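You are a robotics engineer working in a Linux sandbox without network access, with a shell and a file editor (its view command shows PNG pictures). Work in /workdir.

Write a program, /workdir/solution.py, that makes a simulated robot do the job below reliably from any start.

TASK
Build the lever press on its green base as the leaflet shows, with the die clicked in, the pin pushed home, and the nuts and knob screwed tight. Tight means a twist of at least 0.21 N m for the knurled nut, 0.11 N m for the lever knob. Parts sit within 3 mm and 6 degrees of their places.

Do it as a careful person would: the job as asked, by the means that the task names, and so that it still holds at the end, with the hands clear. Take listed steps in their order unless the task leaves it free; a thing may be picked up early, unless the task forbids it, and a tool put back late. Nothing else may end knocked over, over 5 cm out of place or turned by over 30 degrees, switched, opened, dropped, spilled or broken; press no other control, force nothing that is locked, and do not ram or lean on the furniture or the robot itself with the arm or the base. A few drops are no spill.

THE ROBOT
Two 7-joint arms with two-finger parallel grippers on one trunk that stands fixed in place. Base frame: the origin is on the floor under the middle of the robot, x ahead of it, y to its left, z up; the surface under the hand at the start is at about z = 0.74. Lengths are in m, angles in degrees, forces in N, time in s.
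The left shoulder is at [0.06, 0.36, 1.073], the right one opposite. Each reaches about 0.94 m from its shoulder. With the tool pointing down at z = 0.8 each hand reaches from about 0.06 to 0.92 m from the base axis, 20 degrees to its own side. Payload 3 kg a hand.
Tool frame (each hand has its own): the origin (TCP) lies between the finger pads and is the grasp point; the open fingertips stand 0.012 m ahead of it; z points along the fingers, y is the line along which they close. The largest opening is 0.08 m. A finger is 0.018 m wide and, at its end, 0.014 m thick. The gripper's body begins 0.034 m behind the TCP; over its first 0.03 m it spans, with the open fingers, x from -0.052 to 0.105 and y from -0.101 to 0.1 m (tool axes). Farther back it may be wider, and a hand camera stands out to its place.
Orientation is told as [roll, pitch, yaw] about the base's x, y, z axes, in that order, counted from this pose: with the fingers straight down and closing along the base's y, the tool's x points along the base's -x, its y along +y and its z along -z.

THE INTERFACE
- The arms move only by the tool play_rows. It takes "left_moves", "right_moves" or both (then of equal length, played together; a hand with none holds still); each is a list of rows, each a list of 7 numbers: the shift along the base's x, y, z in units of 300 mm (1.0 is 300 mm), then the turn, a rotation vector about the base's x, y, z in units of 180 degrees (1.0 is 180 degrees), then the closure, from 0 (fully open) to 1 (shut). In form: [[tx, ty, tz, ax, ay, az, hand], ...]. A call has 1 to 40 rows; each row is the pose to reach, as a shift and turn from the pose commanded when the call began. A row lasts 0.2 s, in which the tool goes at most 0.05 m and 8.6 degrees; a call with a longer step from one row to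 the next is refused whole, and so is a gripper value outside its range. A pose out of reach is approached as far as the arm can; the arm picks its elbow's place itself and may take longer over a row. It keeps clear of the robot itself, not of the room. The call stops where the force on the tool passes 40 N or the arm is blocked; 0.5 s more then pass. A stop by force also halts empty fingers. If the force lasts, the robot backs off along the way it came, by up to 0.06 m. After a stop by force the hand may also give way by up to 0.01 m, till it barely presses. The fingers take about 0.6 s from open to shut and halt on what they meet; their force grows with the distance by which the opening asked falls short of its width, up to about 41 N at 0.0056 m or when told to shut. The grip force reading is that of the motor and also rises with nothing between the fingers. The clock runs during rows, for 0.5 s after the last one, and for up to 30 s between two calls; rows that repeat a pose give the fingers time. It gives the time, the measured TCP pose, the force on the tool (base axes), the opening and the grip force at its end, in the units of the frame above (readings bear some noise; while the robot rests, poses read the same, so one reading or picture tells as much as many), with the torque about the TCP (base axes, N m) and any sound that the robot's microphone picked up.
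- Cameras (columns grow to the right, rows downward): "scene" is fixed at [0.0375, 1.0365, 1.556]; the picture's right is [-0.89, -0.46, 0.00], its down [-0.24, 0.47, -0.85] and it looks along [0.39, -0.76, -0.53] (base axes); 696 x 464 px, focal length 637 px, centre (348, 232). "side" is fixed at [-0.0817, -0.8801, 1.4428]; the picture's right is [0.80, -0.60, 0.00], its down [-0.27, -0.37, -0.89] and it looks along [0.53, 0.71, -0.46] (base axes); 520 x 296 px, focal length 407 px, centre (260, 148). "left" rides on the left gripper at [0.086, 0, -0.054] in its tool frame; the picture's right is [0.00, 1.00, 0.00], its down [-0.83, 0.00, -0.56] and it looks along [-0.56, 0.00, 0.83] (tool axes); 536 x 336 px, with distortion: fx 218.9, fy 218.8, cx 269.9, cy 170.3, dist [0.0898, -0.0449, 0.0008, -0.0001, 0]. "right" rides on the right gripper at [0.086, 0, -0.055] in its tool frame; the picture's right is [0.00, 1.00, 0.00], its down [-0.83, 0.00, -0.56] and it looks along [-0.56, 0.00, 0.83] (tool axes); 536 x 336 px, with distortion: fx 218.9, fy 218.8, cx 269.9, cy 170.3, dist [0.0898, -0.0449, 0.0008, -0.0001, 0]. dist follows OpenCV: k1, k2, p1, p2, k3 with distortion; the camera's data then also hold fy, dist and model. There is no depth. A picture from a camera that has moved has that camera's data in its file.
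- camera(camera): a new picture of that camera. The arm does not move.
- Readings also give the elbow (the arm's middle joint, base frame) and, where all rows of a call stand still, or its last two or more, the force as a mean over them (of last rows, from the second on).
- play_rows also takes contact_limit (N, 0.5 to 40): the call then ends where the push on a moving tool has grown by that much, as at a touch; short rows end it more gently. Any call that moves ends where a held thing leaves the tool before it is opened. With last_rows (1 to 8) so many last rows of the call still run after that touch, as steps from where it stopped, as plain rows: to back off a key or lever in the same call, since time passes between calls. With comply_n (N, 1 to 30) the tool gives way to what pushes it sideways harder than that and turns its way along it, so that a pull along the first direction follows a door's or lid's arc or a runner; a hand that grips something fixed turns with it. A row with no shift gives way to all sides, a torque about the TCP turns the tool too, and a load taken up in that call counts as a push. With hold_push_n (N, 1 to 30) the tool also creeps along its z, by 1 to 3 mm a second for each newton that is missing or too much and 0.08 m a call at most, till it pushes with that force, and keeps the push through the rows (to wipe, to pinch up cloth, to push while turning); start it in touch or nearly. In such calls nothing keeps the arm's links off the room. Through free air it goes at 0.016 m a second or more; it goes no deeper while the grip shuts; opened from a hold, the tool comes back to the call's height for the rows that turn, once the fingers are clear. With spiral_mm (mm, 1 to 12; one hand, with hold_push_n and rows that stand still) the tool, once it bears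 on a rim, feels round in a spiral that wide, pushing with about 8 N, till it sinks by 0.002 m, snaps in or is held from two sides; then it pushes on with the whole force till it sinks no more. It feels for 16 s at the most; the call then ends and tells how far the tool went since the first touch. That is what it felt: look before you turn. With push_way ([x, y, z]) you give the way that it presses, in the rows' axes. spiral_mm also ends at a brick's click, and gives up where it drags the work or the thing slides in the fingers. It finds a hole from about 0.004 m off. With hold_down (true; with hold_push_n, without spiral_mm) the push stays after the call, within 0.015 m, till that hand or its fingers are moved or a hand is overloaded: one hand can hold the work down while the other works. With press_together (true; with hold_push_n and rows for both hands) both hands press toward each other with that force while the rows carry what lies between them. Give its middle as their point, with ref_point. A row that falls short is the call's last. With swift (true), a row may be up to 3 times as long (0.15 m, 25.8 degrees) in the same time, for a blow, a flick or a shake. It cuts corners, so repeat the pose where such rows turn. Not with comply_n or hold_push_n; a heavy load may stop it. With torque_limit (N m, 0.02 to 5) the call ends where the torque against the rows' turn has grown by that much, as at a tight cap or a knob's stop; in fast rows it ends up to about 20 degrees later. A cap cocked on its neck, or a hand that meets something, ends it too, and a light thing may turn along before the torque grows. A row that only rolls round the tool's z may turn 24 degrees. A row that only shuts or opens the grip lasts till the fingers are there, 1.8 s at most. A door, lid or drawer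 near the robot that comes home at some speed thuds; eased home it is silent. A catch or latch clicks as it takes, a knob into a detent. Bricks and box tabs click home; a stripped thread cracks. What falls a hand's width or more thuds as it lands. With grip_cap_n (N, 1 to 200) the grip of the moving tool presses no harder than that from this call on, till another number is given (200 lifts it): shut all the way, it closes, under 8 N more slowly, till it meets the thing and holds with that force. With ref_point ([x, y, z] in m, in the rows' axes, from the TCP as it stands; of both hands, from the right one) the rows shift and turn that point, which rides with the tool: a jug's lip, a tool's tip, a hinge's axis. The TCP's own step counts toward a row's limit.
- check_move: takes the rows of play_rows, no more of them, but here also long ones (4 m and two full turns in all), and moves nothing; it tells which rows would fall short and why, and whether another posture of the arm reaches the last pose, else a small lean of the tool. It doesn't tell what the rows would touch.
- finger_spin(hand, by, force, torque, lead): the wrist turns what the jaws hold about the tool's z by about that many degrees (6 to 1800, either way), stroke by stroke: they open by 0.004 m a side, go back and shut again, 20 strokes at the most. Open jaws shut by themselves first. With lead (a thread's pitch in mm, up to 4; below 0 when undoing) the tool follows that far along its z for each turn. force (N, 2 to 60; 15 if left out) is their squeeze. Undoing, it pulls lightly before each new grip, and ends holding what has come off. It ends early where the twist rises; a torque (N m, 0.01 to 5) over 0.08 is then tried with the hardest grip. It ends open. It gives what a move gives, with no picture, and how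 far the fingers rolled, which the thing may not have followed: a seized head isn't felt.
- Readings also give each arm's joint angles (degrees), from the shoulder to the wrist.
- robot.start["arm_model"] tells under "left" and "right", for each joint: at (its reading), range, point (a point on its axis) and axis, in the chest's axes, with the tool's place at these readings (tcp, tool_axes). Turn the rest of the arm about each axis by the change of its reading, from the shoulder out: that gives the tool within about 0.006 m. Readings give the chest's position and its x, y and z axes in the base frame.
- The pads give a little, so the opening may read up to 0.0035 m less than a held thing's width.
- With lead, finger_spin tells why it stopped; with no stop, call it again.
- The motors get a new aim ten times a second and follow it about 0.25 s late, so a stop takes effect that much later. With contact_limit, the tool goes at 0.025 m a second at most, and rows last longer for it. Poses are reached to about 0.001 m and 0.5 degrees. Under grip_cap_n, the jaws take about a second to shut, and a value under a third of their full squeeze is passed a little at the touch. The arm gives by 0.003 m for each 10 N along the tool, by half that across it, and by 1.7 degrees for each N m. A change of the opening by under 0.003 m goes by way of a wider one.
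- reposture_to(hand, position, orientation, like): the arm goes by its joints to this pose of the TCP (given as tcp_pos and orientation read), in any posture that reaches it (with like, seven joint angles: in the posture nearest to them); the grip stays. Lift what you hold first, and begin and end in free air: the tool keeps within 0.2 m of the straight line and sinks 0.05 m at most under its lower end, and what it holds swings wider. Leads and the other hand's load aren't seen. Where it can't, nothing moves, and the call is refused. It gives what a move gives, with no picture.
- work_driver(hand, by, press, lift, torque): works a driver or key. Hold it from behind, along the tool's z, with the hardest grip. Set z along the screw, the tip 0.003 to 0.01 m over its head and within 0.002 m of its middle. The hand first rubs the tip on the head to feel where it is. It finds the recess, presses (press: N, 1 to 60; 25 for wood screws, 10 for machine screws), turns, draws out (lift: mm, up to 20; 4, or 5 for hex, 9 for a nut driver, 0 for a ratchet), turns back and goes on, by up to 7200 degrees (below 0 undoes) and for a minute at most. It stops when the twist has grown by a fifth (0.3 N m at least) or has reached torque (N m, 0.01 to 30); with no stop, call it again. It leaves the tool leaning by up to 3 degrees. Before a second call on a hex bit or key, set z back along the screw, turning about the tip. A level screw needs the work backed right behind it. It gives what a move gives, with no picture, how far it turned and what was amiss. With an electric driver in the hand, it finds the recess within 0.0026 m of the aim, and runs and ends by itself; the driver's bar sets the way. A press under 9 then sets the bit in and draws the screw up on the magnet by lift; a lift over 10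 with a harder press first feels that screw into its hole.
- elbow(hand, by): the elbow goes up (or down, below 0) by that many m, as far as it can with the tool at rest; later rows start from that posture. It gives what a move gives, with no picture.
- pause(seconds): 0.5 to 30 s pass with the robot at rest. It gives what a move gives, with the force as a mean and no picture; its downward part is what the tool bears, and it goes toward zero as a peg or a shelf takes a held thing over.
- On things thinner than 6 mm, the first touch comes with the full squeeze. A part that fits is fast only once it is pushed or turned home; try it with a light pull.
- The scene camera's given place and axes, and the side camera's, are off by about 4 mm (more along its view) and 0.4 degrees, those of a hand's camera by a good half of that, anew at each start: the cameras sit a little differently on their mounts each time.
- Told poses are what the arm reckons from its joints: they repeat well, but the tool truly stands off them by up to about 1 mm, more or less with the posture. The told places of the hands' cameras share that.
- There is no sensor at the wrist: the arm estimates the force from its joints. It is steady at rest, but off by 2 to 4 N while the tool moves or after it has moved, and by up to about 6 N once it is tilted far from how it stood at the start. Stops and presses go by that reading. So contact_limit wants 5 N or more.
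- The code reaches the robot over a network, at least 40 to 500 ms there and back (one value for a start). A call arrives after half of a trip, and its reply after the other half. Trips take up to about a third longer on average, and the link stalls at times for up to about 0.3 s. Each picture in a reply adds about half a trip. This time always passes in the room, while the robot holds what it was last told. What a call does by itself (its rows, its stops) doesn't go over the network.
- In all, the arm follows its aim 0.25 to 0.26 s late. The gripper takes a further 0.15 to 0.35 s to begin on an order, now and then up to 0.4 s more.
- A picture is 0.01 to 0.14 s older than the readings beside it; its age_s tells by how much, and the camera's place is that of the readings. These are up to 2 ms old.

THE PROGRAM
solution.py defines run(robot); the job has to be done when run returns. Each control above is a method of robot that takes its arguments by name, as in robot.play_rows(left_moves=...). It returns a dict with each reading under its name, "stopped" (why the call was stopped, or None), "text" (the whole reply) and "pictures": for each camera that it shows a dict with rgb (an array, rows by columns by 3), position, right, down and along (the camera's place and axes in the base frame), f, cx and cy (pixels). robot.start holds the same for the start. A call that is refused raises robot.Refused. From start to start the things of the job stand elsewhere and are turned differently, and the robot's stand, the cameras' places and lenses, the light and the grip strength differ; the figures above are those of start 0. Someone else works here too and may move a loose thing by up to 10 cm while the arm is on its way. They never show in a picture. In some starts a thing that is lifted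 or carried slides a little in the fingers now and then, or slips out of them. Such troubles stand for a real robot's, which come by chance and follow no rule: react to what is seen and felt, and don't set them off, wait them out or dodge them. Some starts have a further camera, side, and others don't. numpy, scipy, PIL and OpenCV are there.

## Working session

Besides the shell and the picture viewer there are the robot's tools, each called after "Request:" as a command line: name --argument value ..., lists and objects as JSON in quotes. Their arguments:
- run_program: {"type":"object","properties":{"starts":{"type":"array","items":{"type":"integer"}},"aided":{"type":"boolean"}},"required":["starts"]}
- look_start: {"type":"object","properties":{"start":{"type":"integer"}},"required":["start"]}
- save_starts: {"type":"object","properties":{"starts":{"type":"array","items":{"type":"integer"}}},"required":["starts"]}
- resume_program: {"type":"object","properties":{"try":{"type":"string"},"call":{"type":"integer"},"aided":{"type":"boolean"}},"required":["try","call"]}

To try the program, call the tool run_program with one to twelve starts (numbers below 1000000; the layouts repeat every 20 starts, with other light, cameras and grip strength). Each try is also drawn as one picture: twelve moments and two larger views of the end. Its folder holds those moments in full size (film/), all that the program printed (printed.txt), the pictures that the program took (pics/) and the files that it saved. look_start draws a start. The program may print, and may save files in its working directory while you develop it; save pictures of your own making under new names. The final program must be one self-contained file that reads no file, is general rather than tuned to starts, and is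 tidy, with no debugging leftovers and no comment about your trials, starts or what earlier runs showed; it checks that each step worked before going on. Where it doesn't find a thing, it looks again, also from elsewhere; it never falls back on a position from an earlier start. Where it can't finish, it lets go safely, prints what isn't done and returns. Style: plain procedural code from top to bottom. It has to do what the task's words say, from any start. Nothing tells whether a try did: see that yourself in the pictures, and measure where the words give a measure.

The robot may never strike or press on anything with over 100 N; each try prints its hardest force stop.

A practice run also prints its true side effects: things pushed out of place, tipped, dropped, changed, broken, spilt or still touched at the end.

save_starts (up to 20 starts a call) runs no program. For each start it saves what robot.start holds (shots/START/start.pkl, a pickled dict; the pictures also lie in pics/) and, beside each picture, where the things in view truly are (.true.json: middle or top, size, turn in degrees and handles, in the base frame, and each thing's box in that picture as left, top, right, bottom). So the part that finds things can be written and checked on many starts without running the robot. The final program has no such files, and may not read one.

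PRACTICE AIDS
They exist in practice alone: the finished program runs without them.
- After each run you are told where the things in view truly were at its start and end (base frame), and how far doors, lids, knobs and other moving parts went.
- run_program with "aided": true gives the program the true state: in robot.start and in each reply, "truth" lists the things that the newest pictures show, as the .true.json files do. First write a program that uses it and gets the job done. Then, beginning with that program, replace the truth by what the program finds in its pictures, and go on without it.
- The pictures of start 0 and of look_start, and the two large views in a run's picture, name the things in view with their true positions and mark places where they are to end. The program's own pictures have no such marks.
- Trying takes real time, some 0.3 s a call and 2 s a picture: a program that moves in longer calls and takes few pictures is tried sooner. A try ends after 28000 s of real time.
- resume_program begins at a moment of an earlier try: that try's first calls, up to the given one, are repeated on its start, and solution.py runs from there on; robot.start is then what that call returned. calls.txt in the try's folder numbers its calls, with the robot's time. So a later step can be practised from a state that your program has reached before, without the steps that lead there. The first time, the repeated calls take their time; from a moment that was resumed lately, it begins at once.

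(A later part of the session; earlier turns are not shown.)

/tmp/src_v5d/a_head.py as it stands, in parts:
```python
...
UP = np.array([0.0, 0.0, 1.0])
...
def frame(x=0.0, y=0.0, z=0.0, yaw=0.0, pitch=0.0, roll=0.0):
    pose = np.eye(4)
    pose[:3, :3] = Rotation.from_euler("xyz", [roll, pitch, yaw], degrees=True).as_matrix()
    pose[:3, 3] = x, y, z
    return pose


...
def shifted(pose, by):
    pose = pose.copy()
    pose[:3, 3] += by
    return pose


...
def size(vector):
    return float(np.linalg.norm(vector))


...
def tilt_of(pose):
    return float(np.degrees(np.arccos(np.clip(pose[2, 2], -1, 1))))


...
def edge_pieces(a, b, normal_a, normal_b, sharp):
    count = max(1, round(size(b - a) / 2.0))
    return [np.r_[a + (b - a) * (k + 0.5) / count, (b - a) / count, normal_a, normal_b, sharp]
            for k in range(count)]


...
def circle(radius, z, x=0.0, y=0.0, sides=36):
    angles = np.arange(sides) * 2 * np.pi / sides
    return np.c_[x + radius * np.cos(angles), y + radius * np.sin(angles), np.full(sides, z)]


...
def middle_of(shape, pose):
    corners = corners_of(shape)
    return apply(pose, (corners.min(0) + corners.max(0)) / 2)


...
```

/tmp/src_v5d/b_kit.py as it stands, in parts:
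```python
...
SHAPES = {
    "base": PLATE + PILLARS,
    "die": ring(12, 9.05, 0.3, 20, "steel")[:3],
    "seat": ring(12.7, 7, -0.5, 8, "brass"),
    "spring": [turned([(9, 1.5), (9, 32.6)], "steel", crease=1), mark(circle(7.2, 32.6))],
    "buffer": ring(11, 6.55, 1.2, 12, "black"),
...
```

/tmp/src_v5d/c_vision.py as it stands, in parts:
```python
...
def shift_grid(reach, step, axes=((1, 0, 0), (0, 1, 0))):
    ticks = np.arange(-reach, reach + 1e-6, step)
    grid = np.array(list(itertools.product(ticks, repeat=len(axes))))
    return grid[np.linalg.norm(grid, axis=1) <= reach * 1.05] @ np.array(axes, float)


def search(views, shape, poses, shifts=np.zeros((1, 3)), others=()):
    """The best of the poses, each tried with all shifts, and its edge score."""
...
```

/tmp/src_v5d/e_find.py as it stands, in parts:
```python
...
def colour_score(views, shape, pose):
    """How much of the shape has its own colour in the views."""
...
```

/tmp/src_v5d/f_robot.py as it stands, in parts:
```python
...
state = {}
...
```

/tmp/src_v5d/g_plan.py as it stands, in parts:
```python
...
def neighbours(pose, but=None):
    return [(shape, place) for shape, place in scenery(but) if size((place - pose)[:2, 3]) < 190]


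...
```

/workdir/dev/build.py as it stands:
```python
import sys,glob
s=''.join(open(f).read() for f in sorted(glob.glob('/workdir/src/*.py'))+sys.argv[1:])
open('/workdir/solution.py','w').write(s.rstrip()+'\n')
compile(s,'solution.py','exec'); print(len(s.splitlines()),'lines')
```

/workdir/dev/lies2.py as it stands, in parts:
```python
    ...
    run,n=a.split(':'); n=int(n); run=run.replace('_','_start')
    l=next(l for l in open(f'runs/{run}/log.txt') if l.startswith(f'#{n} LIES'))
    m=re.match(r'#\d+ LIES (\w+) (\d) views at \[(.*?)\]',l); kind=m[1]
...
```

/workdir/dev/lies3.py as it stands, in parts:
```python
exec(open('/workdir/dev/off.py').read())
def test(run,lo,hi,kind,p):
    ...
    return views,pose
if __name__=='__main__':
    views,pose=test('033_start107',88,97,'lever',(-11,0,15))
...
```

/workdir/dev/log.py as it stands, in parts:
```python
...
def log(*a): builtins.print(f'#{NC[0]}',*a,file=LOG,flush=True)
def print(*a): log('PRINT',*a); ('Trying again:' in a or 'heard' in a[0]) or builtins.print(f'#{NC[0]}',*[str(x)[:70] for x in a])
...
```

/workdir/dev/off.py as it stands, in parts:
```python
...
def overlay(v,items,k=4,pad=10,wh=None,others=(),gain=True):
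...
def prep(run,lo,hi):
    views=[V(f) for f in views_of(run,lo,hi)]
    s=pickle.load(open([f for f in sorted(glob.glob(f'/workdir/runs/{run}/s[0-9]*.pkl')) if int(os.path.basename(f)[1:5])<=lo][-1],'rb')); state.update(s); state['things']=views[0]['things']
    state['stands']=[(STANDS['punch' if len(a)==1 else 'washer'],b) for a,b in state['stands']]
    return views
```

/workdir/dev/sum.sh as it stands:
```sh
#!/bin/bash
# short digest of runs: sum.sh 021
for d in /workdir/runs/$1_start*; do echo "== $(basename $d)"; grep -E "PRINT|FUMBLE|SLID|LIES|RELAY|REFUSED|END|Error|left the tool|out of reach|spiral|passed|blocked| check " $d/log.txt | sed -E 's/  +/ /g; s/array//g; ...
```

```bash
cd /workdir && grep -H "LIES spring" runs/0[23]*/log.txt | sed -E 's/  +/ /g; s/array//g; s/runs\///; s/\/log.txt:#/ /' | cut -c1-75 | grep -v "score 0.[01]"; cat dev/log.py
```

```text
021_start29 191 LIES spring 4 views at [-188.7 169. 17. ] score 0.71 (([-18
021_start45 233 LIES spring 4 views at [ 88.6 -219.7 23. ] score 0.25 (([ 9
021_start45 246 LIES spring 4 views at [-210.3 -174.9 9. ] score 0.29 (([-1
021_start45 290 LIES spring 4 views at [-132.8 166.5 9. ] score 0.60 (([-13
021_start57 110 LIES spring 4 views at [-271. -123.1 23. ] score 0.68 (([-2
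022_start61 242 LIES spring 4 views at [142.5 4.8 9. ] score 0.56 (([142.7,
022_start61 306 LIES spring 4 views at [-200.7 -26.8 9. ] score 0.50 (([-20
022_start66 259 LIES spring 4 views at [-75.1 39.8 17. ] score 0.68 (([-75.
022_start70 310 LIES spring 4 views at [-192.5 260. 17. ] score 0.70 (([-19
022_start70 362 LIES spring 4 views at [-90.5 -32. 17. ] score 0.68 (([-90.
022_start72 189 LIES spring 4 views at [-82.6 178.6 9. ] score 0.53 (([-83.
023_start97 109 LIES spring 4 views at [-246.9 -83.8 17. ] score 0.72 (([-2
023_start97 218 LIES spring 4 views at [-190.5 282.4 17. ] score 0.69 (([-1
029_start111 198 LIES spring 4 views at [-116.6 149.1 17. ] score 0.67 (([-
029_start114 188 LIES spring 4 views at [ 87.3 190. 17. ] score 0.66 (([ 87
036_start122 183 LIES spring 4 views at [ 66.6 188.6 17. ] score 0.68 (([ 6
036_start125 418 LIES spring 4 views at [138.2 136.3 9. ] score 0.45 (([137
036_start125 458 LIES spring 4 views at [-144.3 99.9 9. ] score 0.51 (([-14
036_start125 510 LIES spring 4 views at [-78.3 -14.1 9. ] score 0.52 (([-79
036_start128 276 LIES spring 4 views at [-10.5 7.8 23. ] score 0.23 (([-36.
036_start128 289 LIES spring 4 views at [-33.5 12.2 15. ] score 0.21 (([-37
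036_start128 351 LIES spring 4 views at [15. 20.7 23. ] score 0.24 (([-16. 
036_start128 364 LIES spring 4 views at [-112.2 -425.8 9. ] score 0.38 (([ 


# ======== development logging (not part of the final program)
import pickle, time, builtins, traceback, os
np.set_printoptions(precision=1,suppress=True,linewidth=200)
LOG=open('log.txt','w'); NC=[0]; TR={'r':[]}
def log(*a): builtins.print(f'#{NC[0]}',*a,file=LOG,flush=True)
def print(*a): log('PRINT',*a); ('Trying again:' in a or 'heard' in a[0]) or builtins.print(f'#{NC[0]}',*[str(x)[:70] for x in a])
def rel(p): return np.r_[p[:3,3]-state['base'][:3,3],yaw_of(p),tilt_of(p)] if 'base' in state else p[:3,3]
def tr(k): return [(np.array(t['centre'])*1000-state['base'][:3,3]).round().tolist()+[t['yaw'],t['tilt']] for t in TR.get('now',[]) if t['name'].endswith(k)]
class Spy:
    def __init__(s,r): s.r=r; s.start=r.start; s.Refused=r.Refused
    def __getattr__(s,c):
        def f(**a):
            NC[0]+=1
            if NC[0]>TR.get('budget',2800) or time.time()>TR.get('until',9e99): raise RuntimeError('call budget')
            try: r=getattr(s.r,c)(**a)
            except s.Refused as e: log('REFUSED',c,e); raise
            if c=='camera' and 'truth' in r: TR['now']=r['truth']
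            if c=='check_move' and 'short' in r['text']: log('check',r['text'][-150:])
            if c=='reposture_to': log('REPOSTURE',a['hand'],state['readings'][a['hand']+'_joint angles'],'->',r[a['hand']+'_joint angles'],r['stopped'])
            if c=='play_rows':
                h='left' if 'left_moves' in a else 'right'; o={k:round(v,2) for k,v in a.items() if 'moves' not in k and k not in('push_way','grip_cap_n')}
                x=[l[:100] for l in r['text'].split('\n') if not l.startswith(('left_','right_','chest','t:','left joints','right joints')) and 'so far' not in l]
                if o or x: log('  play',h[0],len(a[h+'_moves']),o,'t',r['t'],np.array(r[h+'_tcp_pos'])*1000-(state['base'][:3,3] if 'base' in state else 0),r[h+'_orientation'],'F',r[h+'_ft_force'],'Mz',r[h+'_moment'][2],'w',round(r[h+'_grip_width']*1000,1),r[h+'_gripper_force'],*x,*([r[h+'_joint angles']] if x and not o else []))
                if any('heard' in l and 'snap' not in l for l in x): print(*[l for l in x if 'heard' in l])
            return r
        return f
def wrap(name,after=None,before=None):
    g=globals()[name]
    def f(*a,**k):
        if before: before(*a,**k)
        t=time.process_time(); r=g(*a,**k)
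        if after: after(r,time.process_time()-t,*a,**k)
        return r
    globals()[name]=f
def _view(r,t,picture,tcp,op,mount):
    d={k:v for k,v in picture.items() if k!='rgb'}; d.update(png=cv2.imencode('.png',picture['rgb'])[1],tcp_mm=tcp,opening=op,mount=mount,truth=TR.get('now'),
        load=state['load'] or {},things=state['things'],base=state.get('base'))
    pickle.dump(d,open(f'v{NC[0]:04d}.pkl','wb'))
def dump(tag,**k): pickle.dump(dict({a:b for a,b in state.items() if a not in('robot','readings')},**k),open(f's{NC[0]:04d}_{tag}.pkl','wb'))
wrap('make_view',_view)
wrap('search',lambda r,t,*a,**k: TR.update(s=TR.get('s',[])[-5:]+[round(float(r[1]),2)]))
wrap('refine',lambda r,t,*a,**k: TR.update(r=TR['r'][-7:]+[r]))
wrap('spot_parts',lambda r,t,*a,**k: log('spot',round(t),'s',[(x['kind'],*rel(x['pose']).round().astype(int).tolist()[:4]) for x in state['things'][1:]],'missing',[k for k in GRIPS if missing(k)]))
wrap('how_it_lies',lambda r,t,v,k,p: log('LIES',k,len(v),'views at',p-state['base'][:3,3],'score %.2f'%r[0],r[1] is not None and (middle_of(SHAPES[k],r[1])-state['base'][:3,3],rel(r[1])[3:],rank_of(k,r[1])),tr(k),round(t),'s'))
wrap('get_to_know_bench',lambda r,t: log('base',state['base'][:3,3],round(yaw_of(state['base']),2),'leaflet',None if state['leaflet'] is None else rel(state['leaflet'])))
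wrap('next_transfer',lambda r,t,step: log('PLAN',r['thing']['kind'],r['hand'],'final' if r['final'] else 'RELAY','cost',round(r['cost'],1),'pick',rel(r['pick']),'put',rel(r['put']),'gripcost',r['grip']['cost'],round(t,1),'s',np.array(state['readings'][r['hand']+'_joint angles']).round()))
wrap('low_way',lambda r,t,l,a,b: log('  way',len(r),'z',sorted({round(p[2,3]-state['bench']) for p in r}),round(t,1),'s'))
wrap('grasp',lambda r,t,h,thing,g,f: log('  took',twist_between(np.eye(4),state['load']['held']@g['square']),'w',round(opening(h),1),'scores',[round(x[1],2) for x in TR['r'][-3:]],tr(thing['kind'])))
def _slid(r,t,v):
    L=state['load']; k=L['thing']['kind']; bel=middle_of(SHAPES[k],v['tool']@L['held'])
    T=sorted([x for x in TR.get('now',[]) if x['name'].endswith(k)],key=lambda x: size(np.array(x['centre'])*1000-bel))[:1]
    log('  SLID' if r else '  held',k,L['slid'][[0,1,2,4,5]],'near',twist_between(np.eye(4),inv(v['tool'])@TR['r'][-2][0])[[0,1,2,4]],'scores',TR['s'][-3],TR['s'][-1],'w',round(v['opening'],1),*[((np.array(x['centre'])*1000-bel)@v['tool'][:3,:3],x['tilt']) for x in T])
wrap('has_slid',_slid)
wrap('line_up',lambda r,t,s,e: log('  lineup',twist_between(e,r),'%.2f'%TR['r'][-1][1]))
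wrap('seen_gap',lambda r,t,s,h: log('  CHECK',s.kind,r,'home %.2f'%TR['r'][-2][1],twist_between(short_of_place(s,0),TR['r'][-2][0]),'raised %.2f'%TR['r'][-1][1],twist_between(short_of_place(s,0),TR['r'][-1][0])[:3],tr(s.kind)))
def _tw(r,t,h,axis,angle,n):
    log('  TWIST' if angle>0 and state['jaws'][h]==0 else '  idle',round(angle),'mean %.2f p95 %.2f'%(np.mean(r),np.percentile(np.convolve(r,np.ones(3)/3,'valid'),95)),'F',state['readings'][h+'_gripper_force'],
        *([[t['yaw'] for t in state['robot'].camera(camera=h)['truth'] if t['name'][-3:] in('nut','nob') and size(np.array(t['centre'][:2])*1000-axis[:2])<10]] if 'now' in TR and state['jaws'][h]==0 else []))
wrap('twists_over',_tw)
wrap('fit',None,lambda step: dump(step[0],step=[k for k,s in enumerate(STEPS) if s is step][0]))
wrap('next_transfer',None,lambda step: dump('plan',step=[k for k,s in enumerate(STEPS) if s is step][0]))
_run=run
def run(robot):
    try: _run(Spy(robot))
    except Exception: log(traceback.format_exc()); builtins.print(traceback.format_exc()[-400:])
    log('END cpu',round(time.process_time()),'t',state['readings']['t'])
```

```bash
cd /workdir && cat > /tmp/a.py <<'E'
exec(open('/workdir/dev/off.py').read())
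import re
def coils(zs,r=8.2,w=1.0):
    P=[]
    for z in zs:
        c=circle(9.05,z,sides=18)
        for a,b in zip(c,np.roll(c,-1,0)):
            n=np.r_[(a+b)[:2],0]; n/=size(n)
            P+=edge_pieces(a+n*0.2,b+n*0.2,n,n,w)
    return {'edges':np.array(P)}
C=coils(np.arange(4,31,2.2))
for run in ['021_start45','022_start61','022_start72','029_start111','036_start122','036_start125','036_start128']:
    for l in open(f'runs/{run}/log.txt'):
        if 'LIES spring' not in l: continue
        n=int(l[1:l.index(' ')]); s=float(re.search(r'score ([-\d.]+)',l)[1])
        m=re.findall(r'array\(\[(.*?)\]\)',l)
        if len(m)<2: continue
        mid=np.array(eval(m[0])); yaw,tilt=eval(m[1])
        try: views=prep(run,n-11,n)[-4:]
        except Exception as e: print(run,n,e); continue
        pose=frame(yaw=yaw,pitch=tilt)
        if run[-3:]=='128' and n<300:
            pose=np.eye(4); z=np.array([0.65,-0.53,0.54]); z/=size(z); x=np.cross(z,UP); x/=size(x); pose[:3,:3]=np.c_[x,np.cross(z,x),z]; mid=np.array([-23.5,14.7,30])
        pose=shifted(pose,state['base'][:3,3]+mid-middle_of(SHAPES['spring'],pose))
        o=neighbours(pose)
        print(run,n,s,mid,tilt,'cyl %.2f'%search(views,SHAPES['spring'],[pose],others=o)[1],'coil %.2f'%search(views,[C],[pose],others=o)[1],'col %.2f'%colour_score(views,SHAPES['spring'],pose))
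E
python /tmp/a.py
```

```text
021_start45 233 0.25 [  94.7 -237.6   23. ] 90.0 cyl 0.25 coil -0.24 col 0.66
021_start45 246 0.29 [-194.2 -162.2   14.6] 46.7 cyl 0.38 coil 0.39 col 0.67
021_start45 259 0.17 [-198.1 -111.1    9.1] 90.0 cyl 0.17 coil 0.25 col 0.61
021_start45 290 0.6 [-132.7  166.9    9. ] 90.0 cyl 0.60 coil 0.16 col 0.70
022_start61 242 0.56 [142.7   5.    8.6] 90.0 cyl 0.55 coil 0.34 col 0.80
022_start61 306 0.5 [-200.5  -28.2    9.1] 90.0 cyl 0.50 coil 0.18 col 0.77
022_start72 189 0.53 [-83.2 178.3   9.1] 90.0 cyl 0.53 coil 0.21 col 0.71
029_start111 198 0.67 [-115.8  149.2   17.1] 0.0 cyl 0.67 coil 0.53 col 0.94
036_start122 183 0.68 [ 67.1 188.8  17.2] 0.0 cyl 0.68 coil 0.53 col 0.95
036_start125 418 0.45 [137.8 134.1   9.1] 90.0 cyl 0.46 coil 0.20 col 0.90
036_start125 458 0.51 [-143.9  102.1    8.9] 90.0 cyl 0.51 coil 0.20 col 0.81
036_start125 510 0.52 [-79.8 -14.4   8.9] 90.0 cyl 0.52 coil 0.24 col 0.77
036_start128 276 0.23 [-23.5  14.7  30. ] 90.0 cyl 0.28 coil 0.33 col 0.86
036_start128 289 0.21 [-23.5  14.7  30. ] 90.0 cyl 0.22 coil 0.28 col 0.88
036_start128 319 0.15 [-300.8  -92.1   23. ] 90.0 cyl 0.15 coil 0.04 col 0.81
036_start128 351 0.24 [-16.    6.5  30.8] 0.0 cyl 0.23 coil 0.22 col 0.82
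036_start128 364 0.38 [ -83.2 -467.4   24.5] 2.0 cyl 0.47 coil 0.15 col 0.46
036_start128 377 0.13 [-281.   140.7   22.9] 90.0 cyl 0.13 coil 0.02 col 0.98
036_start128 399 0.15 [-286.1  -86.2   22.9] 90.0 cyl 0.15 coil 0.00 col 0.84
036_start128 412 0.11 [-275.1   21.7    9. ] 90.0 cyl 0.11 coil 0.10 col 0.79
036_start128 425 0.13 [-284.1  -61.7   23. ] 90.0 cyl 0.12 coil 0.01 col 0.80
036_start128 449 0.12 [-275.5  -63.4    9. ] 90.0 cyl 0.12 coil 0.08 col 0.76
036_start128 462 0.12 [-288.3  -31.5   22.9] 90.0 cyl 0.12 coil -0.01 col 0.85
036_start128 475 0.17 [-275.5   43.1    9. ] 90.0 cyl 0.17 coil 0.09 col 0.81
036_start128 525 0.13 [-289.8 -283.8    8.9] 90.0 cyl 0.13 coil -0.03 col 0.95
036_start128 574 0.12 [-273.9  210.5    8.9] 90.0 cyl 0.12 coil -0.07 col 0.91
```

```bash
cd /workdir && bash dev/sum.sh 036 135 2>/dev/null | awk '/== 036_start125/,/== 036_start128/' | grep -v " check " | head -60
```

```text
== 036_start125
#87 PRINT heard: thud
#87 PRINT Trying again: the die slipped out of the fingers
#125 LIES die 4 views at [-74. 148.3 12. ] score 0.90 (([-74. , 147.4, 12.4]), ([-37.8, 90. ]), 1) [] 1 s
#133 PRINT Trying again: the die had to be slid to where it can be gripped
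#159 LIES die 4 views at [-129.9 46.5 12. ] score 0.89 (([-130. , 46.9, 12.5]), ([-38.6, 90. ]), 1) [] 1 s
#160 PLAN die left RELAY cost 20.2 pick [-121.5 40.1 13.5 -38.6 180. ] put [-186.8 107.9 13.5 -120. 180. ] 
#199 LIES die 4 views at [-181.9 115.8 12. ] score 0.86 (([-181.8, 116.7, 12.6]), ([60.5, 90. ]), 1) [] 1 s
#201 PLAN die right RELAY cost 20.5 pick [-176.4 126.1 13.5 60.5 180. ] put [-121.4 -123.9 13.5 90. 180. ] 
#241 LIES die 4 views at [-121.8 -134.4 12. ] score 0.86 (([-121.7, -134.4, 12.3]), ([90., 90.]), 1) [] 1 s
#242 PLAN die right RELAY cost 18.3 pick [-121.7 -123.6 16.1 90. 132. ] put [-160.8 110.8 23.6 122. 156. ] 
#283 LIES die 4 views at [-160.1 107. 9.9] score 0.84 (([-160.1, 107.5, 10.7]), ([-0.1, 0. ]), 0) [] 1 s
#381 play r 4 {} t 731.6 [ 1. -48.2 145.6] [-0.2, 0.3, 50.2] Mz 0.04 w 0.0 22.3 heard: thud stopped in row 4 (right hand): the held thi
#381 PRINT heard: thud
#381 PRINT Trying again: the spring slipped out of the fingers
#418 LIES spring 4 views at [138.2 136.3 9. ] score 0.45 (([137.8, 134.1, 9.1]), ([-172.5, 90. ]), 1) [] 7 s
#419 PLAN spring left RELAY cost 19.5 pick [128.9 133. 15.1 7.5 168. ] put [-149.6 112.5 13.9 -60. 180. ] 
#458 LIES spring 4 views at [-144.3 99.9 9. ] score 0.51 (([-143.9, 102.1, 8.9]), ([118.9, 90. ]), 1) [] 7 s
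#472 play r 20 {} t 936.9 [-44.6 -21.9 106.3] [-0.2, -38.0, 95.4] Mz -0.21 w 0.0 22.3 stopped in row 20 (right hand): the held thing le
#472 PRINT Trying again: the spring slipped out of the fingers
#510 LIES spring 4 views at [-78.3 -14.1 9. ] score 0.52 (([-79.8, -14.4, 8.9]), ([-178.3, 90. ]), 1) [] 8 s
#1049 PRINT The nut is tight, at about 0.33 N m.
#1351 PRINT The nut is tight, at about 0.35 N m.
#1356 PLAN pin right RELAY cost 15.5 pick [-179.8 10.1 13.5 97.4 180. ] put [ -77.2 -167.9 13.5 30. 180. ] 
#1431 SLID knob [ 0. 0.1 5.4 0. -0.2] near [0. 0.1 5.4 0. ] scores 0.46 0.46 w 28.8
#1694 PRINT The knob is tight, at about 0.25 N m.
#1708 PRINT The press is built.
#1708 END cpu 250 t 2828.0
== 036_start128
```

```bash
cd /workdir && cat > /tmp/b.py <<'E'
exec(open('/workdir/dev/off.py').read())
import re
S=[]
for run in ['021_start45','022_start61','022_start72','036_start122','036_start125','036_start128']:
    for l in open(f'runs/{run}/log.txt'):
        if 'LIES spring' not in l: continue
        n=int(l[1:l.index(' ')]); s=float(re.search(r'score ([-\d.]+)',l)[1])
        m=re.findall(r'array\(\[(.*?)\]\)',l)
        if len(m)<2 or s<0.165: continue
        mid=np.array(eval(m[0])); yaw,tilt=eval(m[1])
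        views=prep(run,n-11,n)[-4:]
        pose=frame(yaw=yaw,pitch=tilt)
        if run[-3:]=='128' and n<360:
            pose=np.eye(4); z=np.array([0.65,-0.53,0.54]); z/=size(z); x=np.cross(z,UP); x/=size(x); pose[:3,:3]=np.c_[x,np.cross(z,x),z]; mid=np.array([-23.5,14.7,30]); s=0.9
        pose=shifted(pose,state['base'][:3,3]+mid-middle_of(SHAPES['spring'],pose))
        S.append((run,n,s,views,pose,neighbours(pose)))
def helix(p,r,w,hand,z0=2,z1=32):
    P=[]
    t=np.arange(z0,z1,p/18); 
    for d in (-w,w):
        c=np.c_[r*np.cos(2*np.pi*t/p),hand*r*np.sin(2*np.pi*t/p),t+d]
        for a,b in zip(c,c[1:]): P+=edge_pieces(a,b,UP,-UP,1)
    return [{'edges':np.array(P)}]
def sc(H,x): return search(x[3],H,[x[4]@frame(yaw=a) for a in range(0,360,30)],shift_grid(1.5,0.75),x[5])[1]
if __name__=='__main__':
    T=[x for x in S if x[2]>0.42 and tilt_of(x[4])>20]
    for hand in (1,-1):
        for p in (4.5,5,5.4,5.8,6.2,6.6,7.2): print(hand,p,np.array([sc(helix(p,7.8,1.2,hand),x) for x in T]))
E
python /tmp/b.py
```

```text
1 4.5 [0.23 0.35 0.23 0.25 0.23 0.26 0.31 0.35 0.31 0.33]
1 5 [0.23 0.36 0.24 0.27 0.24 0.27 0.31 0.35 0.32 0.33]
1 5.4 [0.24 0.36 0.25 0.26 0.23 0.26 0.33 0.36 0.33 0.35]
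1 5.8 [0.27 0.4  0.28 0.28 0.26 0.28 0.36 0.38 0.35 0.35]
1 6.2 [0.25 0.4  0.26 0.27 0.29 0.29 0.33 0.38 0.35 0.36]
1 6.6 [0.24 0.37 0.24 0.26 0.28 0.29 0.3  0.37 0.33 0.35]
1 7.2 [0.26 0.36 0.25 0.26 0.24 0.28 0.32 0.36 0.32 0.34]
-1 4.5 [0.22 0.35 0.22 0.24 0.23 0.25 0.3  0.33 0.29 0.32]
-1 5 [0.23 0.36 0.23 0.24 0.25 0.25 0.3  0.34 0.31 0.32]
-1 5.4 [0.24 0.36 0.25 0.25 0.25 0.27 0.31 0.34 0.3  0.33]
-1 5.8 [0.26 0.37 0.26 0.26 0.27 0.28 0.33 0.34 0.32 0.33]
-1 6.2 [0.26 0.38 0.28 0.28 0.26 0.26 0.32 0.36 0.34 0.33]
-1 6.6 [0.26 0.37 0.26 0.26 0.25 0.26 0.31 0.36 0.32 0.33]
-1 7.2 [0.24 0.36 0.24 0.25 0.25 0.26 0.31 0.33 0.31 0.33]
```

```bash
cd /workdir && cat > /tmp/a.py <<'E'
exec(open('/tmp/b.py').read().split("if __name__")[0])
ims=[]
for x in S:
    if (x[0][-2:],x[1]) in (('45',246),('45',259),('28',364),('25',418)):
        ims.append(np.hstack([overlay(v,[(SHAPES['spring'],x[4])],k=3,wh=(100,70)) for v in x[3]]))
cv2.imwrite('/tmp/a.png',np.vstack(ims)[...,::-1])
E
python /tmp/a.py
```

```text
(no output)
```

View /tmp/a.png

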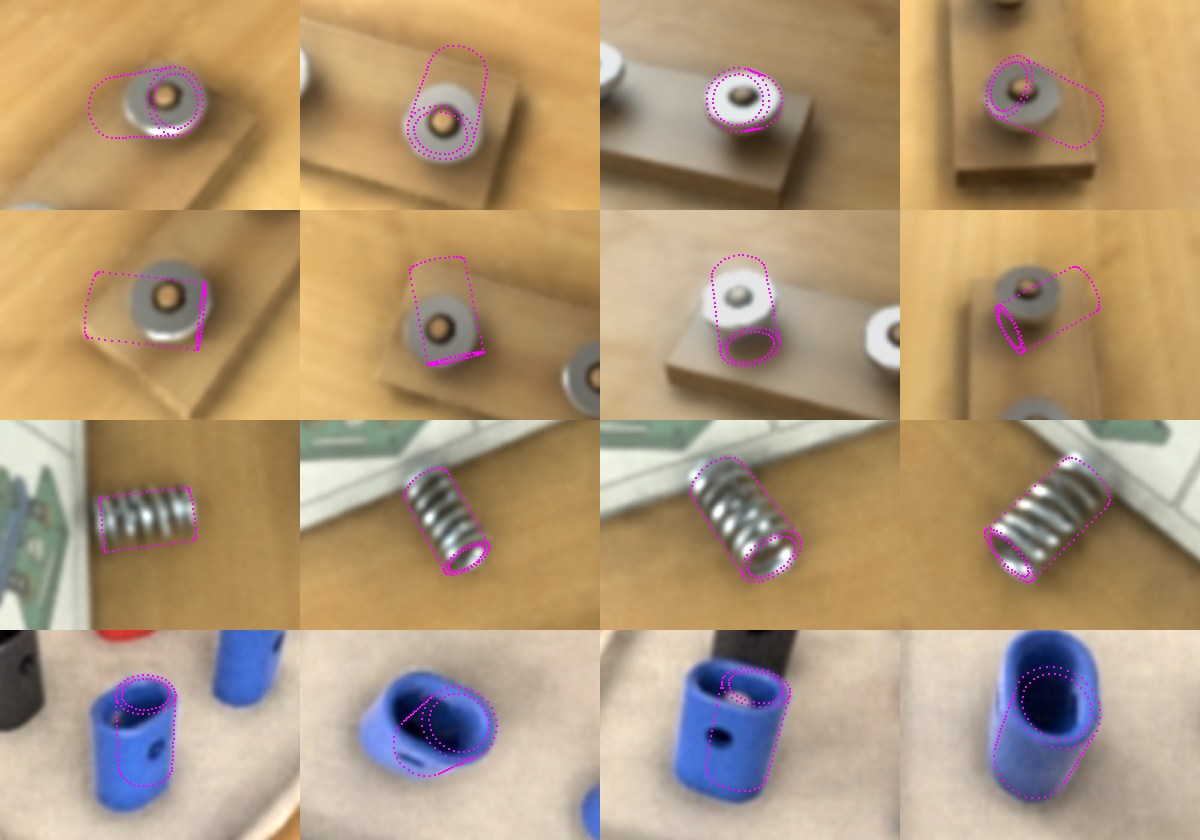

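```bash
cd /workdir && grep -H "LIES" runs/02[3-9]*/log.txt runs/03*/log.txt | sed -E 's/  +/ /g; s/array//g; s/runs\///; s/\/log.txt:#/ /; s/LIES//; s/views at.*score//' | grep -E " 0\.(2[5-9]|[345])[0-9]* \(" | cut -c1-100; cat dev/neardrop.py; cat dev/mkresume.py
```

```text
028_start63 45  pin 4  0.29 (([ 199.5, -234.8, 7.1]), ([-103.8, 0. ]), 0) [[25.0, -50.0, 21.0, 150.0
028_start63 70  pin 4  0.26 (([ 178. , -175.6, 7.1]), ([8.8, 0. ]), 0) [[25.0, -50.0, 21.0, 150.0, 9
028_start63 198  pin 4  0.28 (([ 197.4, -236.4, 18. ]), ([85.5, 33.9]), 3) [[32.0, -39.0, 21.0, 151.
028_start63 210  pin 4  0.30 (([ 199.5, -234. , 7.1]), ([-103.3, 0. ]), 0) [[32.0, -39.0, 21.0, 151.
028_start63 281  pin 4  0.33 (([ -44.3, -409.6, 7.1]), ([82.4, 0. ]), 0) [[32.0, -39.0, 21.0, 151.0,
028_start63 338  pin 4  0.27 (([ 199.7, -233.6, 7.1]), ([-102., 0.]), 0) [[32.0, -39.0, 21.0, 151.0,
028_start63 351  pin 4  0.28 (([ 178. , -177.3, 7. ]), ([6.7, 0. ]), 0) [[32.0, -39.0, 21.0, 151.0, 
028_start63 363  pin 4  0.25 (([ 201.7, -240.8, 7.2]), ([75.1, 0. ]), 0) [[32.0, -39.0, 21.0, 151.0,
028_start63 394  pin 4  0.40 (([ 23.6, -51.4, 40.1]), ([-89.7, 90. ]), 1) [[32.0, -39.0, 21.0, 151.0
028_start63 407  pin 4  0.53 (([ 33.1, -39.2, 16.6]), ([-30.5, 4.9]), 0) [[32.0, -39.0, 21.0, 151.0,
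028_start63 434  pin 4  0.36 (([ -70.3, -410.6, 7.1]), ([83.3, 0. ]), 0) [[32.0, -39.0, 21.0, 151.0,
028_start63 493  pin 4  0.27 (([ 177.6, -174.6, 7.1]), ([9.7, 0. ]), 0) [[32.0, -39.0, 21.0, 151.0, 
028_start63 505  pin 4  0.31 (([ 215.3, -234.6, 6.9]), ([90.6, 0. ]), 0) [[32.0, -39.0, 21.0, 151.0,
028_start63 561  pin 4  0.41 (([ 39.8, -39.8, 20.9]), ([-14.4, 0. ]), 0) [[32.0, -39.0, 21.0, 151.0,
028_start63 644  pin 4  0.58 (([ 32.3, -40.2, 21. ]), ([-29.6, 0. ]), 0) [[32.0, -39.0, 21.0, 151.0,
028_start63 671  pin 4  0.33 (([ -45.1, -410.1, 7. ]), ([80.9, 0. ]), 0) [[32.0, -39.0, 21.0, 151.0,
028_start63 684  pin 4  0.36 (([185.6, 159.4, 7.2]), ([175.2, 0. ]), 0) [[32.0, -39.0, 21.0, 151.0, 
028_start63 740  pin 4  0.30 (([ 199.6, -234.3, 7. ]), ([-102.8, 0. ]), 0) [[32.0, -39.0, 21.0, 151.
028_start63 783  pin 4  0.41 (([ 23.7, -51.3, 40.1]), ([-90., 90.]), 1) [[32.0, -39.0, 21.0, 151.0, 
028_start63 796  pin 4  0.32 (([ 39.9, -53.1, 21. ]), ([-8., 0.]), 0) [[32.0, -39.0, 21.0, 151.0, 90
028_start63 809  pin 4  0.28 (([ 23.2, -52.2, 43.8]), ([74.7, 93.9]), 1) [[32.0, -39.0, 21.0, 151.0,
028_start63 892  pin 4  0.56 (([ 32.5, -40.4, 21. ]), ([-30.5, 0. ]), 0) [[32.0, -39.0, 21.0, 151.0,
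028_start63 919  pin 4  0.32 (([ -51.4, -409.7, 7.1]), ([81.2, 0. ]), 0) [[32.0, -39.0, 21.0, 151.0,
028_start63 933  pin 4  0.35 (([ -34.9, -410.2, 7. ]), ([83.7, 0. ]), 0) [[32.0, -39.0, 21.0, 151.0,
028_start63 978  pin 4  0.30 (([ 199.6, -233.8, 7.1]), ([-102.7, 0. ]), 0) [[32.0, -39.0, 21.0, 151.
028_start63 991  pin 4  0.29 (([ 178.6, -131.5, 7. ]), ([9.4, 0. ]), 0) [[32.0, -39.0, 21.0, 151.0, 
028_start63 1061  pin 4  0.31 (([ -78. , -409.8, 7.2]), ([81.2, 0. ]), 0) [[32.0, -39.0, 21.0, 151.0
028_start63 1119  pin 4  0.28 (([ 178.3, -150.3, 7.1]), ([168.2, 0. ]), 0) [[32.0, -39.0, 21.0, 151.
028_start63 1131  pin 4  0.29 (([ 199.4, -233.2, 7.1]), ([-102.5, 0. ]), 0) [[32.0, -39.0, 21.0, 151
028_start63 1143  pin 4  0.27 (([ 177.7, -193.4, 7.1]), ([170.7, 0. ]), 0) [[32.0, -39.0, 21.0, 151.
028_start63 1200  pin 4  0.36 (([186.6, 159.2, 7.2]), ([172.6, 0. ]), 0) [[32.0, -39.0, 21.0, 151.0,
028_start63 1213  pin 4  0.36 (([ -27.1, -410.7, 7. ]), ([85., 0.]), 0) [[32.0, -39.0, 21.0, 151.0, 
028_start63 1258  pin 4  0.28 (([ 176.4, -186.6, 7. ]), ([11.5, 0. ]), 0) [[32.0, -39.0, 21.0, 151.0
028_start63 1270  pin 4  0.27 (([ 206.4, -234.3, 7. ]), ([95.6, 0. ]), 0) [[32.0, -39.0, 21.0, 151.0
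028_start63 1339  pin 4  0.36 (([186.6, 159.3, 7.1]), ([172.7, 0. ]), 0) [[32.0, -39.0, 21.0, 151.0,
028_start63 1352  pin 4  0.30 (([ -27. , -410.5, 10. ]), ([88.4, 12.2]), 3) [[32.0, -39.0, 21.0, 151
028_start63 1397  pin 4  0.31 (([ 199.6, -234. , 7.1]), ([-102.8, 0. ]), 0) [[32.0, -39.0, 21.0, 151
028_start63 1410  pin 4  0.28 (([ 176.5, -199.8, 7. ]), ([10.4, 0. ]), 0) [[32.0, -39.0, 21.0, 151.0
028_start63 1422  pin 4  0.28 (([ 197.5, -236.5, 17.5]), ([85.8, 34.7]), 3) [[32.0, -39.0, 21.0, 151
028_start63 1479  pin 4  0.34 (([184.4, 148.5, 7. ]), ([-1.1, 0. ]), 0) [[32.0, -39.0, 21.0, 151.0, 
028_start63 1492  pin 4  0.34 (([ -45.5, -409.9, 7. ]), ([81.6, 0. ]), 0) [[32.0, -39.0, 21.0, 151.0
028_start63 1537  pin 4  0.28 (([ 179.1, -133.4, 7. ]), ([8.3, 0. ]), 0) [[32.0, -39.0, 21.0, 151.0,
028_start63 1549  pin 4  0.30 (([ 199.7, -234.3, 7.1]), ([-102.8, 0. ]), 0) [[32.0, -39.0, 21.0, 151
028_start63 1561  pin 4  0.30 (([ 177.7, -196.9, 7. ]), ([6.4, 0. ]), 0) [[32.0, -39.0, 21.0, 151.0,
028_start63 1619  pin 4  0.34 (([ -43.2, -410.8, 6.8]), ([87., 0.]), 0) [[32.0, -39.0, 21.0, 151.0, 
028_start63 1646  pin 4  0.34 (([184. , 145.3, 7. ]), ([-0.3, 0. ]), 0) [[32.0, -39.0, 21.0, 151.0, 
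028_start63 1677  pin 4  0.27 (([ 175.9, -208.9, 7. ]), ([11.9, 0. ]), 0) [[32.0, -39.0, 21.0, 151.0
028_start63 1689  pin 4  0.30 (([ 199.4, -234.1, 7.1]), ([-103., 0.]), 0) [[32.0, -39.0, 21.0, 151.0
028_start63 1759  pin 4  0.31 (([ -43.5, -409.2, 6.9]), ([80.4, 0. ]), 0) [[32.0, -39.0, 21.0, 151.0
028_start63 1772  pin 4  0.31 (([184.6, 159.1, 7. ]), ([176.5, 0. ]), 0) [[32.0, -39.0, 21.0, 151.0,
028_start63 1786  pin 4  0.32 (([ -44.8, -410. , 7. ]), ([81.2, 0. ]), 0) [[32.0, -39.0, 21.0, 151.0
028_start63 1819  pin 4  0.31 (([ 199.8, -234.1, 7.1]), ([-102.5, 0. ]), 0) [[32.0, -39.0, 21.0, 151
028_start63 1831  pin 4  0.25 (([ 201. , -240.5, 7.1]), ([76.6, 0. ]), 0) [[32.0, -39.0, 21.0, 151.0
028_start63 1902  pin 4  0.35 (([ 48.8, -411.2, 6.9]), ([86.5, 0. ]), 0) [[32.0, -39.0, 21.0, 151.0,
028_start63 1959  pin 4  0.28 (([ 177.8, -179. , 7. ]), ([9.2, 0. ]), 0) [[32.0, -39.0, 21.0, 151.0,
028_start63 2041  pin 4  0.34 (([ 51.6, -411.9, 7. ]), ([78.3, 0. ]), 0) [[32.0, -39.0, 21.0, 151.0,
028_start63 2112  pin 4  0.30 (([ 199.7, -234.1, 7.1]), ([-102.7, 0. ]), 0) [[32.0, -39.0, 21.0, 151
028_start63 2168  pin 4  0.53 (([ 34. , -37.6, 15.9]), ([-30.5, 3.6]), 0) [[32.0, -39.0, 21.0, 151.0
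033_start107 72  lever 4  0.42 (([205.3, -17.5, 11.2]), ([-172.8, 90. ]), 2) [[-54.0, 31.0, 66.0, 13
033_start107 84  lever 4  0.42 (([212.9, -88.9, 11.1]), ([-174.9, 90. ]), 2) [[-54.0, 31.0, 66.0, 13
033_start107 97  lever 4  0.35 (([32.8, -0.4, 24.6]), ([ 0.8, 90. ]), 2) [[-54.0, 31.0, 66.0, 136.0,
033_start107 132  lever 4  0.27 (([-280. , -167.9, 79.7]), ([178.3, 95. ]), 3) [[-54.0, 31.0, 66.0, 
033_start107 148  lever 4  0.33 (([-279.5, -145.3, 75.6]), ([178.4, 94.9]), 3) [[-54.0, 31.0, 66.0, 
033_start107 161  lever 4  0.37 (([194.6, 98.1, 10.8]), ([-172.4, 90. ]), 2) [[-54.0, 31.0, 66.0, 13
033_start107 192  lever 4  0.40 (([209.2, -98.4, 9.6]), ([ 96., 180.]), 2) [[-54.0, 31.0, 66.0, 136.
033_start107 206  lever 4  0.45 (([212.5, -88.4, 11.4]), ([-175.1, 90. ]), 2) [[-54.0, 31.0, 66.0, 1
033_start107 231  lever 4  0.37 (([195.2, 91.1, 11.1]), ([-175.5, 90. ]), 2) [[-54.0, 31.0, 66.0, 13
033_start107 244  lever 4  0.46 (([212.1, -88.5, 11.4]), ([-174.9, 90. ]), 2) [[-54.0, 31.0, 66.0, 1
033_start107 268  lever 4  0.46 (([212.2, -89.3, 11.2]), ([-174.7, 90. ]), 2) [[-54.0, 31.0, 66.0, 1
033_start107 293  lever 4  0.38 (([205.8, -6.2, 10.8]), ([-174.7, 90. ]), 2) [[-54.0, 31.0, 66.0, 13
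033_start107 307  lever 4  0.46 (([211.8, -88.7, 11.4]), ([-175., 90.]), 2) [[-54.0, 31.0, 66.0, 136
033_start107 333  lever 4  0.42 (([204.7, -14.6, 11.2]), ([-172.8, 90. ]), 2) [[-54.0, 31.0, 66.0, 1
033_start107 357  lever 4  0.46 (([212.7, -88.9, 11.2]), ([-174.6, 90. ]), 2) [[-54.0, 31.0, 66.0, 1
033_start107 382  lever 4  0.38 (([198. , -1.1, 24.5]), ([-174.4, 90. ]), 2) [[-54.0, 31.0, 66.0, 13
033_start107 395  lever 4  0.46 (([212.1, -88.7, 11.3]), ([-174.6, 90. ]), 2) [[-54.0, 31.0, 66.0, 1
033_start107 420  lever 4  0.36 (([194.4, 97.1, 10.7]), ([-172.7, 90. ]), 2) [[-54.0, 31.0, 66.0, 13
033_start107 433  lever 4  0.46 (([212. , -88.4, 11.3]), ([-174.8, 90. ]), 2) [[-54.0, 31.0, 66.0, 1
033_start107 460  lever 4  0.37 (([195.2, 90.9, 11.1]), ([-175.4, 90. ]), 2) [[-54.0, 31.0, 66.0, 13
033_start107 474  lever 4  0.46 (([212.2, -89. , 11.4]), ([-174.7, 90. ]), 2) [[-54.0, 31.0, 66.0, 1
033_start107 499  lever 4  0.38 (([205.3, -2.6, 10.9]), ([-174.7, 90. ]), 2) [[-54.0, 31.0, 66.0, 13
033_start107 512  lever 4  0.45 (([212.2, -88.8, 11.4]), ([-174.6, 90. ]), 2) [[-54.0, 31.0, 66.0, 1
033_start107 536  lever 4  0.46 (([211.9, -89.1, 11.4]), ([-174.7, 90. ]), 2) [[-54.0, 31.0, 66.0, 1
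033_start107 561  lever 4  0.36 (([204.3, 6.9, 10.8]), ([-174.7, 90. ]), 2) [[-54.0, 31.0, 66.0, 136
033_start107 574  lever 4  0.45 (([211.5, -86.9, 11.5]), ([-174.4, 90. ]), 2) [[-54.0, 31.0, 66.0, 1
033_start107 600  lever 4  0.45 (([212.4, -88.7, 11.2]), ([-174.5, 90. ]), 2) [[-54.0, 31.0, 66.0, 1
033_start107 625  lever 4  0.36 (([191.8, -5.6, 24.4]), ([ 5.2, 90. ]), 2) [[-54.0, 31.0, 66.0, 136.
033_start107 639  lever 4  0.45 (([212.3, -88.9, 11.2]), ([-174.5, 90. ]), 2) [[-54.0, 31.0, 66.0, 1
033_start107 664  lever 4  0.38 (([205.6, -6.1, 10.9]), ([-174.7, 90. ]), 2) [[-54.0, 31.0, 66.0, 13
033_start107 677  lever 4  0.46 (([212.1, -88.6, 11.3]), ([-174.7, 90. ]), 2) [[-54.0, 31.0, 66.0, 1
033_start107 702  lever 4  0.36 (([204.2, 6.7, 10.8]), ([-174.7, 90. ]), 2) [[-54.0, 31.0, 66.0, 136
033_start107 715  lever 4  0.46 (([211.9, -88.7, 11.3]), ([-175., 90.]), 2) [[-54.0, 31.0, 66.0, 136
034_start107 72  lever 4  0.26 (([37.9, 4.5, 24.7]), ([29.4, 90. ]), 2) [[50.0, -42.0, 70.0, 166.0, 
034_start107 131  lever 4  0.27 (([-279.6, -170.7, 78.1]), ([-175.2, 93.5]), 3) [[50.0, -42.0, 70.0,
034_start107 147  lever 4  0.25 (([-280.3, -144.6, 81.5]), ([-171.7, 91.3]), 3) [[50.0, -42.0, 70.0,
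034_start107 209  lever 4  0.25 (([-272.8, 131.9, 27.1]), ([-92.4, 107.9]), 3) [[50.0, -42.0, 70.0, 
034_start107 222  lever 4  0.57 (([ 47.6, -43. , 68.5]), ([-104.7, 82.4]), 3) [[50.0, -42.0, 70.0, 1
034_start107 331  lever 4  0.37 (([-128.9, 59.1, 8.4]), ([150.1, 90.5]), 2) [[-115.0, 74.0, 12.0, 51
034_start107 344  lever 4  0.39 (([-115.8, 73.7, 10.9]), ([-83.3, 86.9]), 2) [[-115.0, 74.0, 12.0, 5
036_start125 418  spring 4  0.45 (([137.8, 134.1, 9.1]), ([-172.5, 90. ]), 1) [] 7 s
036_start125 458  spring 4  0.51 (([-143.9, 102.1, 8.9]), ([118.9, 90. ]), 1) [] 7 s
036_start125 510  spring 4  0.52 (([-79.8, -14.4, 8.9]), ([-178.3, 90. ]), 1) [] 8 s
036_start128 364  spring 4  0.38 (([ -83.2, -467.4, 24.5]), ([0., 2.]), 0) [] 8 s

# ======== practice only: drops lever, pin and knob close to the press (append to a resume build)
TR['budget']=600; TR['until']=time.time()+1500; DROPS={'lever':1,'pin':1,'knob':1}; rng=np.random.default_rng()
_carry=carry
def carry(goal):
    load=state['load']; hand,kind=load['hand'],load['thing']['kind']
    if DROPS.get(kind) and goal[2,3]>state['bench']+100:
        DROPS[kind]-=1
        poses=way(hand,[state['aim'][hand],*low_way(load,state['aim'][hand],goal)],28); poses+=poses[-1:]*4
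        k=int(rng.choice([j for j in range(len(poses)-3) if 45<size((poses[j+2]-state['base'])[:2,3])<120])); a=max(k-10,0)
        for j in range(0,a,20): play(hand,poses[j:min(j+20,a)])
        rows=rows_of(hand,poses[a:k+4])
        for r in rows[-4:]: r[6]=1-(load['grip']['width']+8)/80
        call('play_rows',**{hand+'_moves':rows}); state['aim'][hand]=poses[k+3]
        log('FUMBLE',kind,rel(poses[k+2]))
        jaws(hand,0)
    _carry(goal)
def screw_tight(*a): raise RuntimeError('practice over')
wrap('shove',lambda r,t,th: log('PRINT shove',r,rel(th['pose'])))
# mkresume.py 022_start61 951 [nsteps] -> builds solution.py that goes on from that state pickle
import sys,glob,pickle,base64,os,zlib
f=sorted(glob.glob(f'/workdir/runs/{sys.argv[1]}/s{int(sys.argv[2]):04d}_*.pkl'))[0]
S=pickle.load(open(f,'rb')); S['stands']=[(len(a),b) for a,b in S['stands']]
open('/tmp/resume.py','w').write('''
import base64,zlib
def get_to_know_bench():
    S=pickle.loads(zlib.decompress(base64.b64decode(%r))); TR['from']=S.pop('step')
    S['stands']=[(STANDS['punch' if a==1 else 'washer'],b) for a,b in S['stands']]
    state.update(S)
_fit=fit; TR['budget']=330
def fit(step):
    k=[j for j,s in enumerate(STEPS) if s is step][0]
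    return None if k<TR['from'] else _fit(step) if k<TR['from']+%d else 'practice over'
_run2=run
def run(robot):
    robot.start.update(robot.pause(seconds=0.5)); _run2(robot)
'''%(base64.b64encode(zlib.compress(pickle.dumps(S))),int(sys.argv[3]) if len(sys.argv)>3 else 99))
os.system('python /workdir/dev/build.py dev/log.py /tmp/resume.py '+' '.join(sys.argv[4:]))
```

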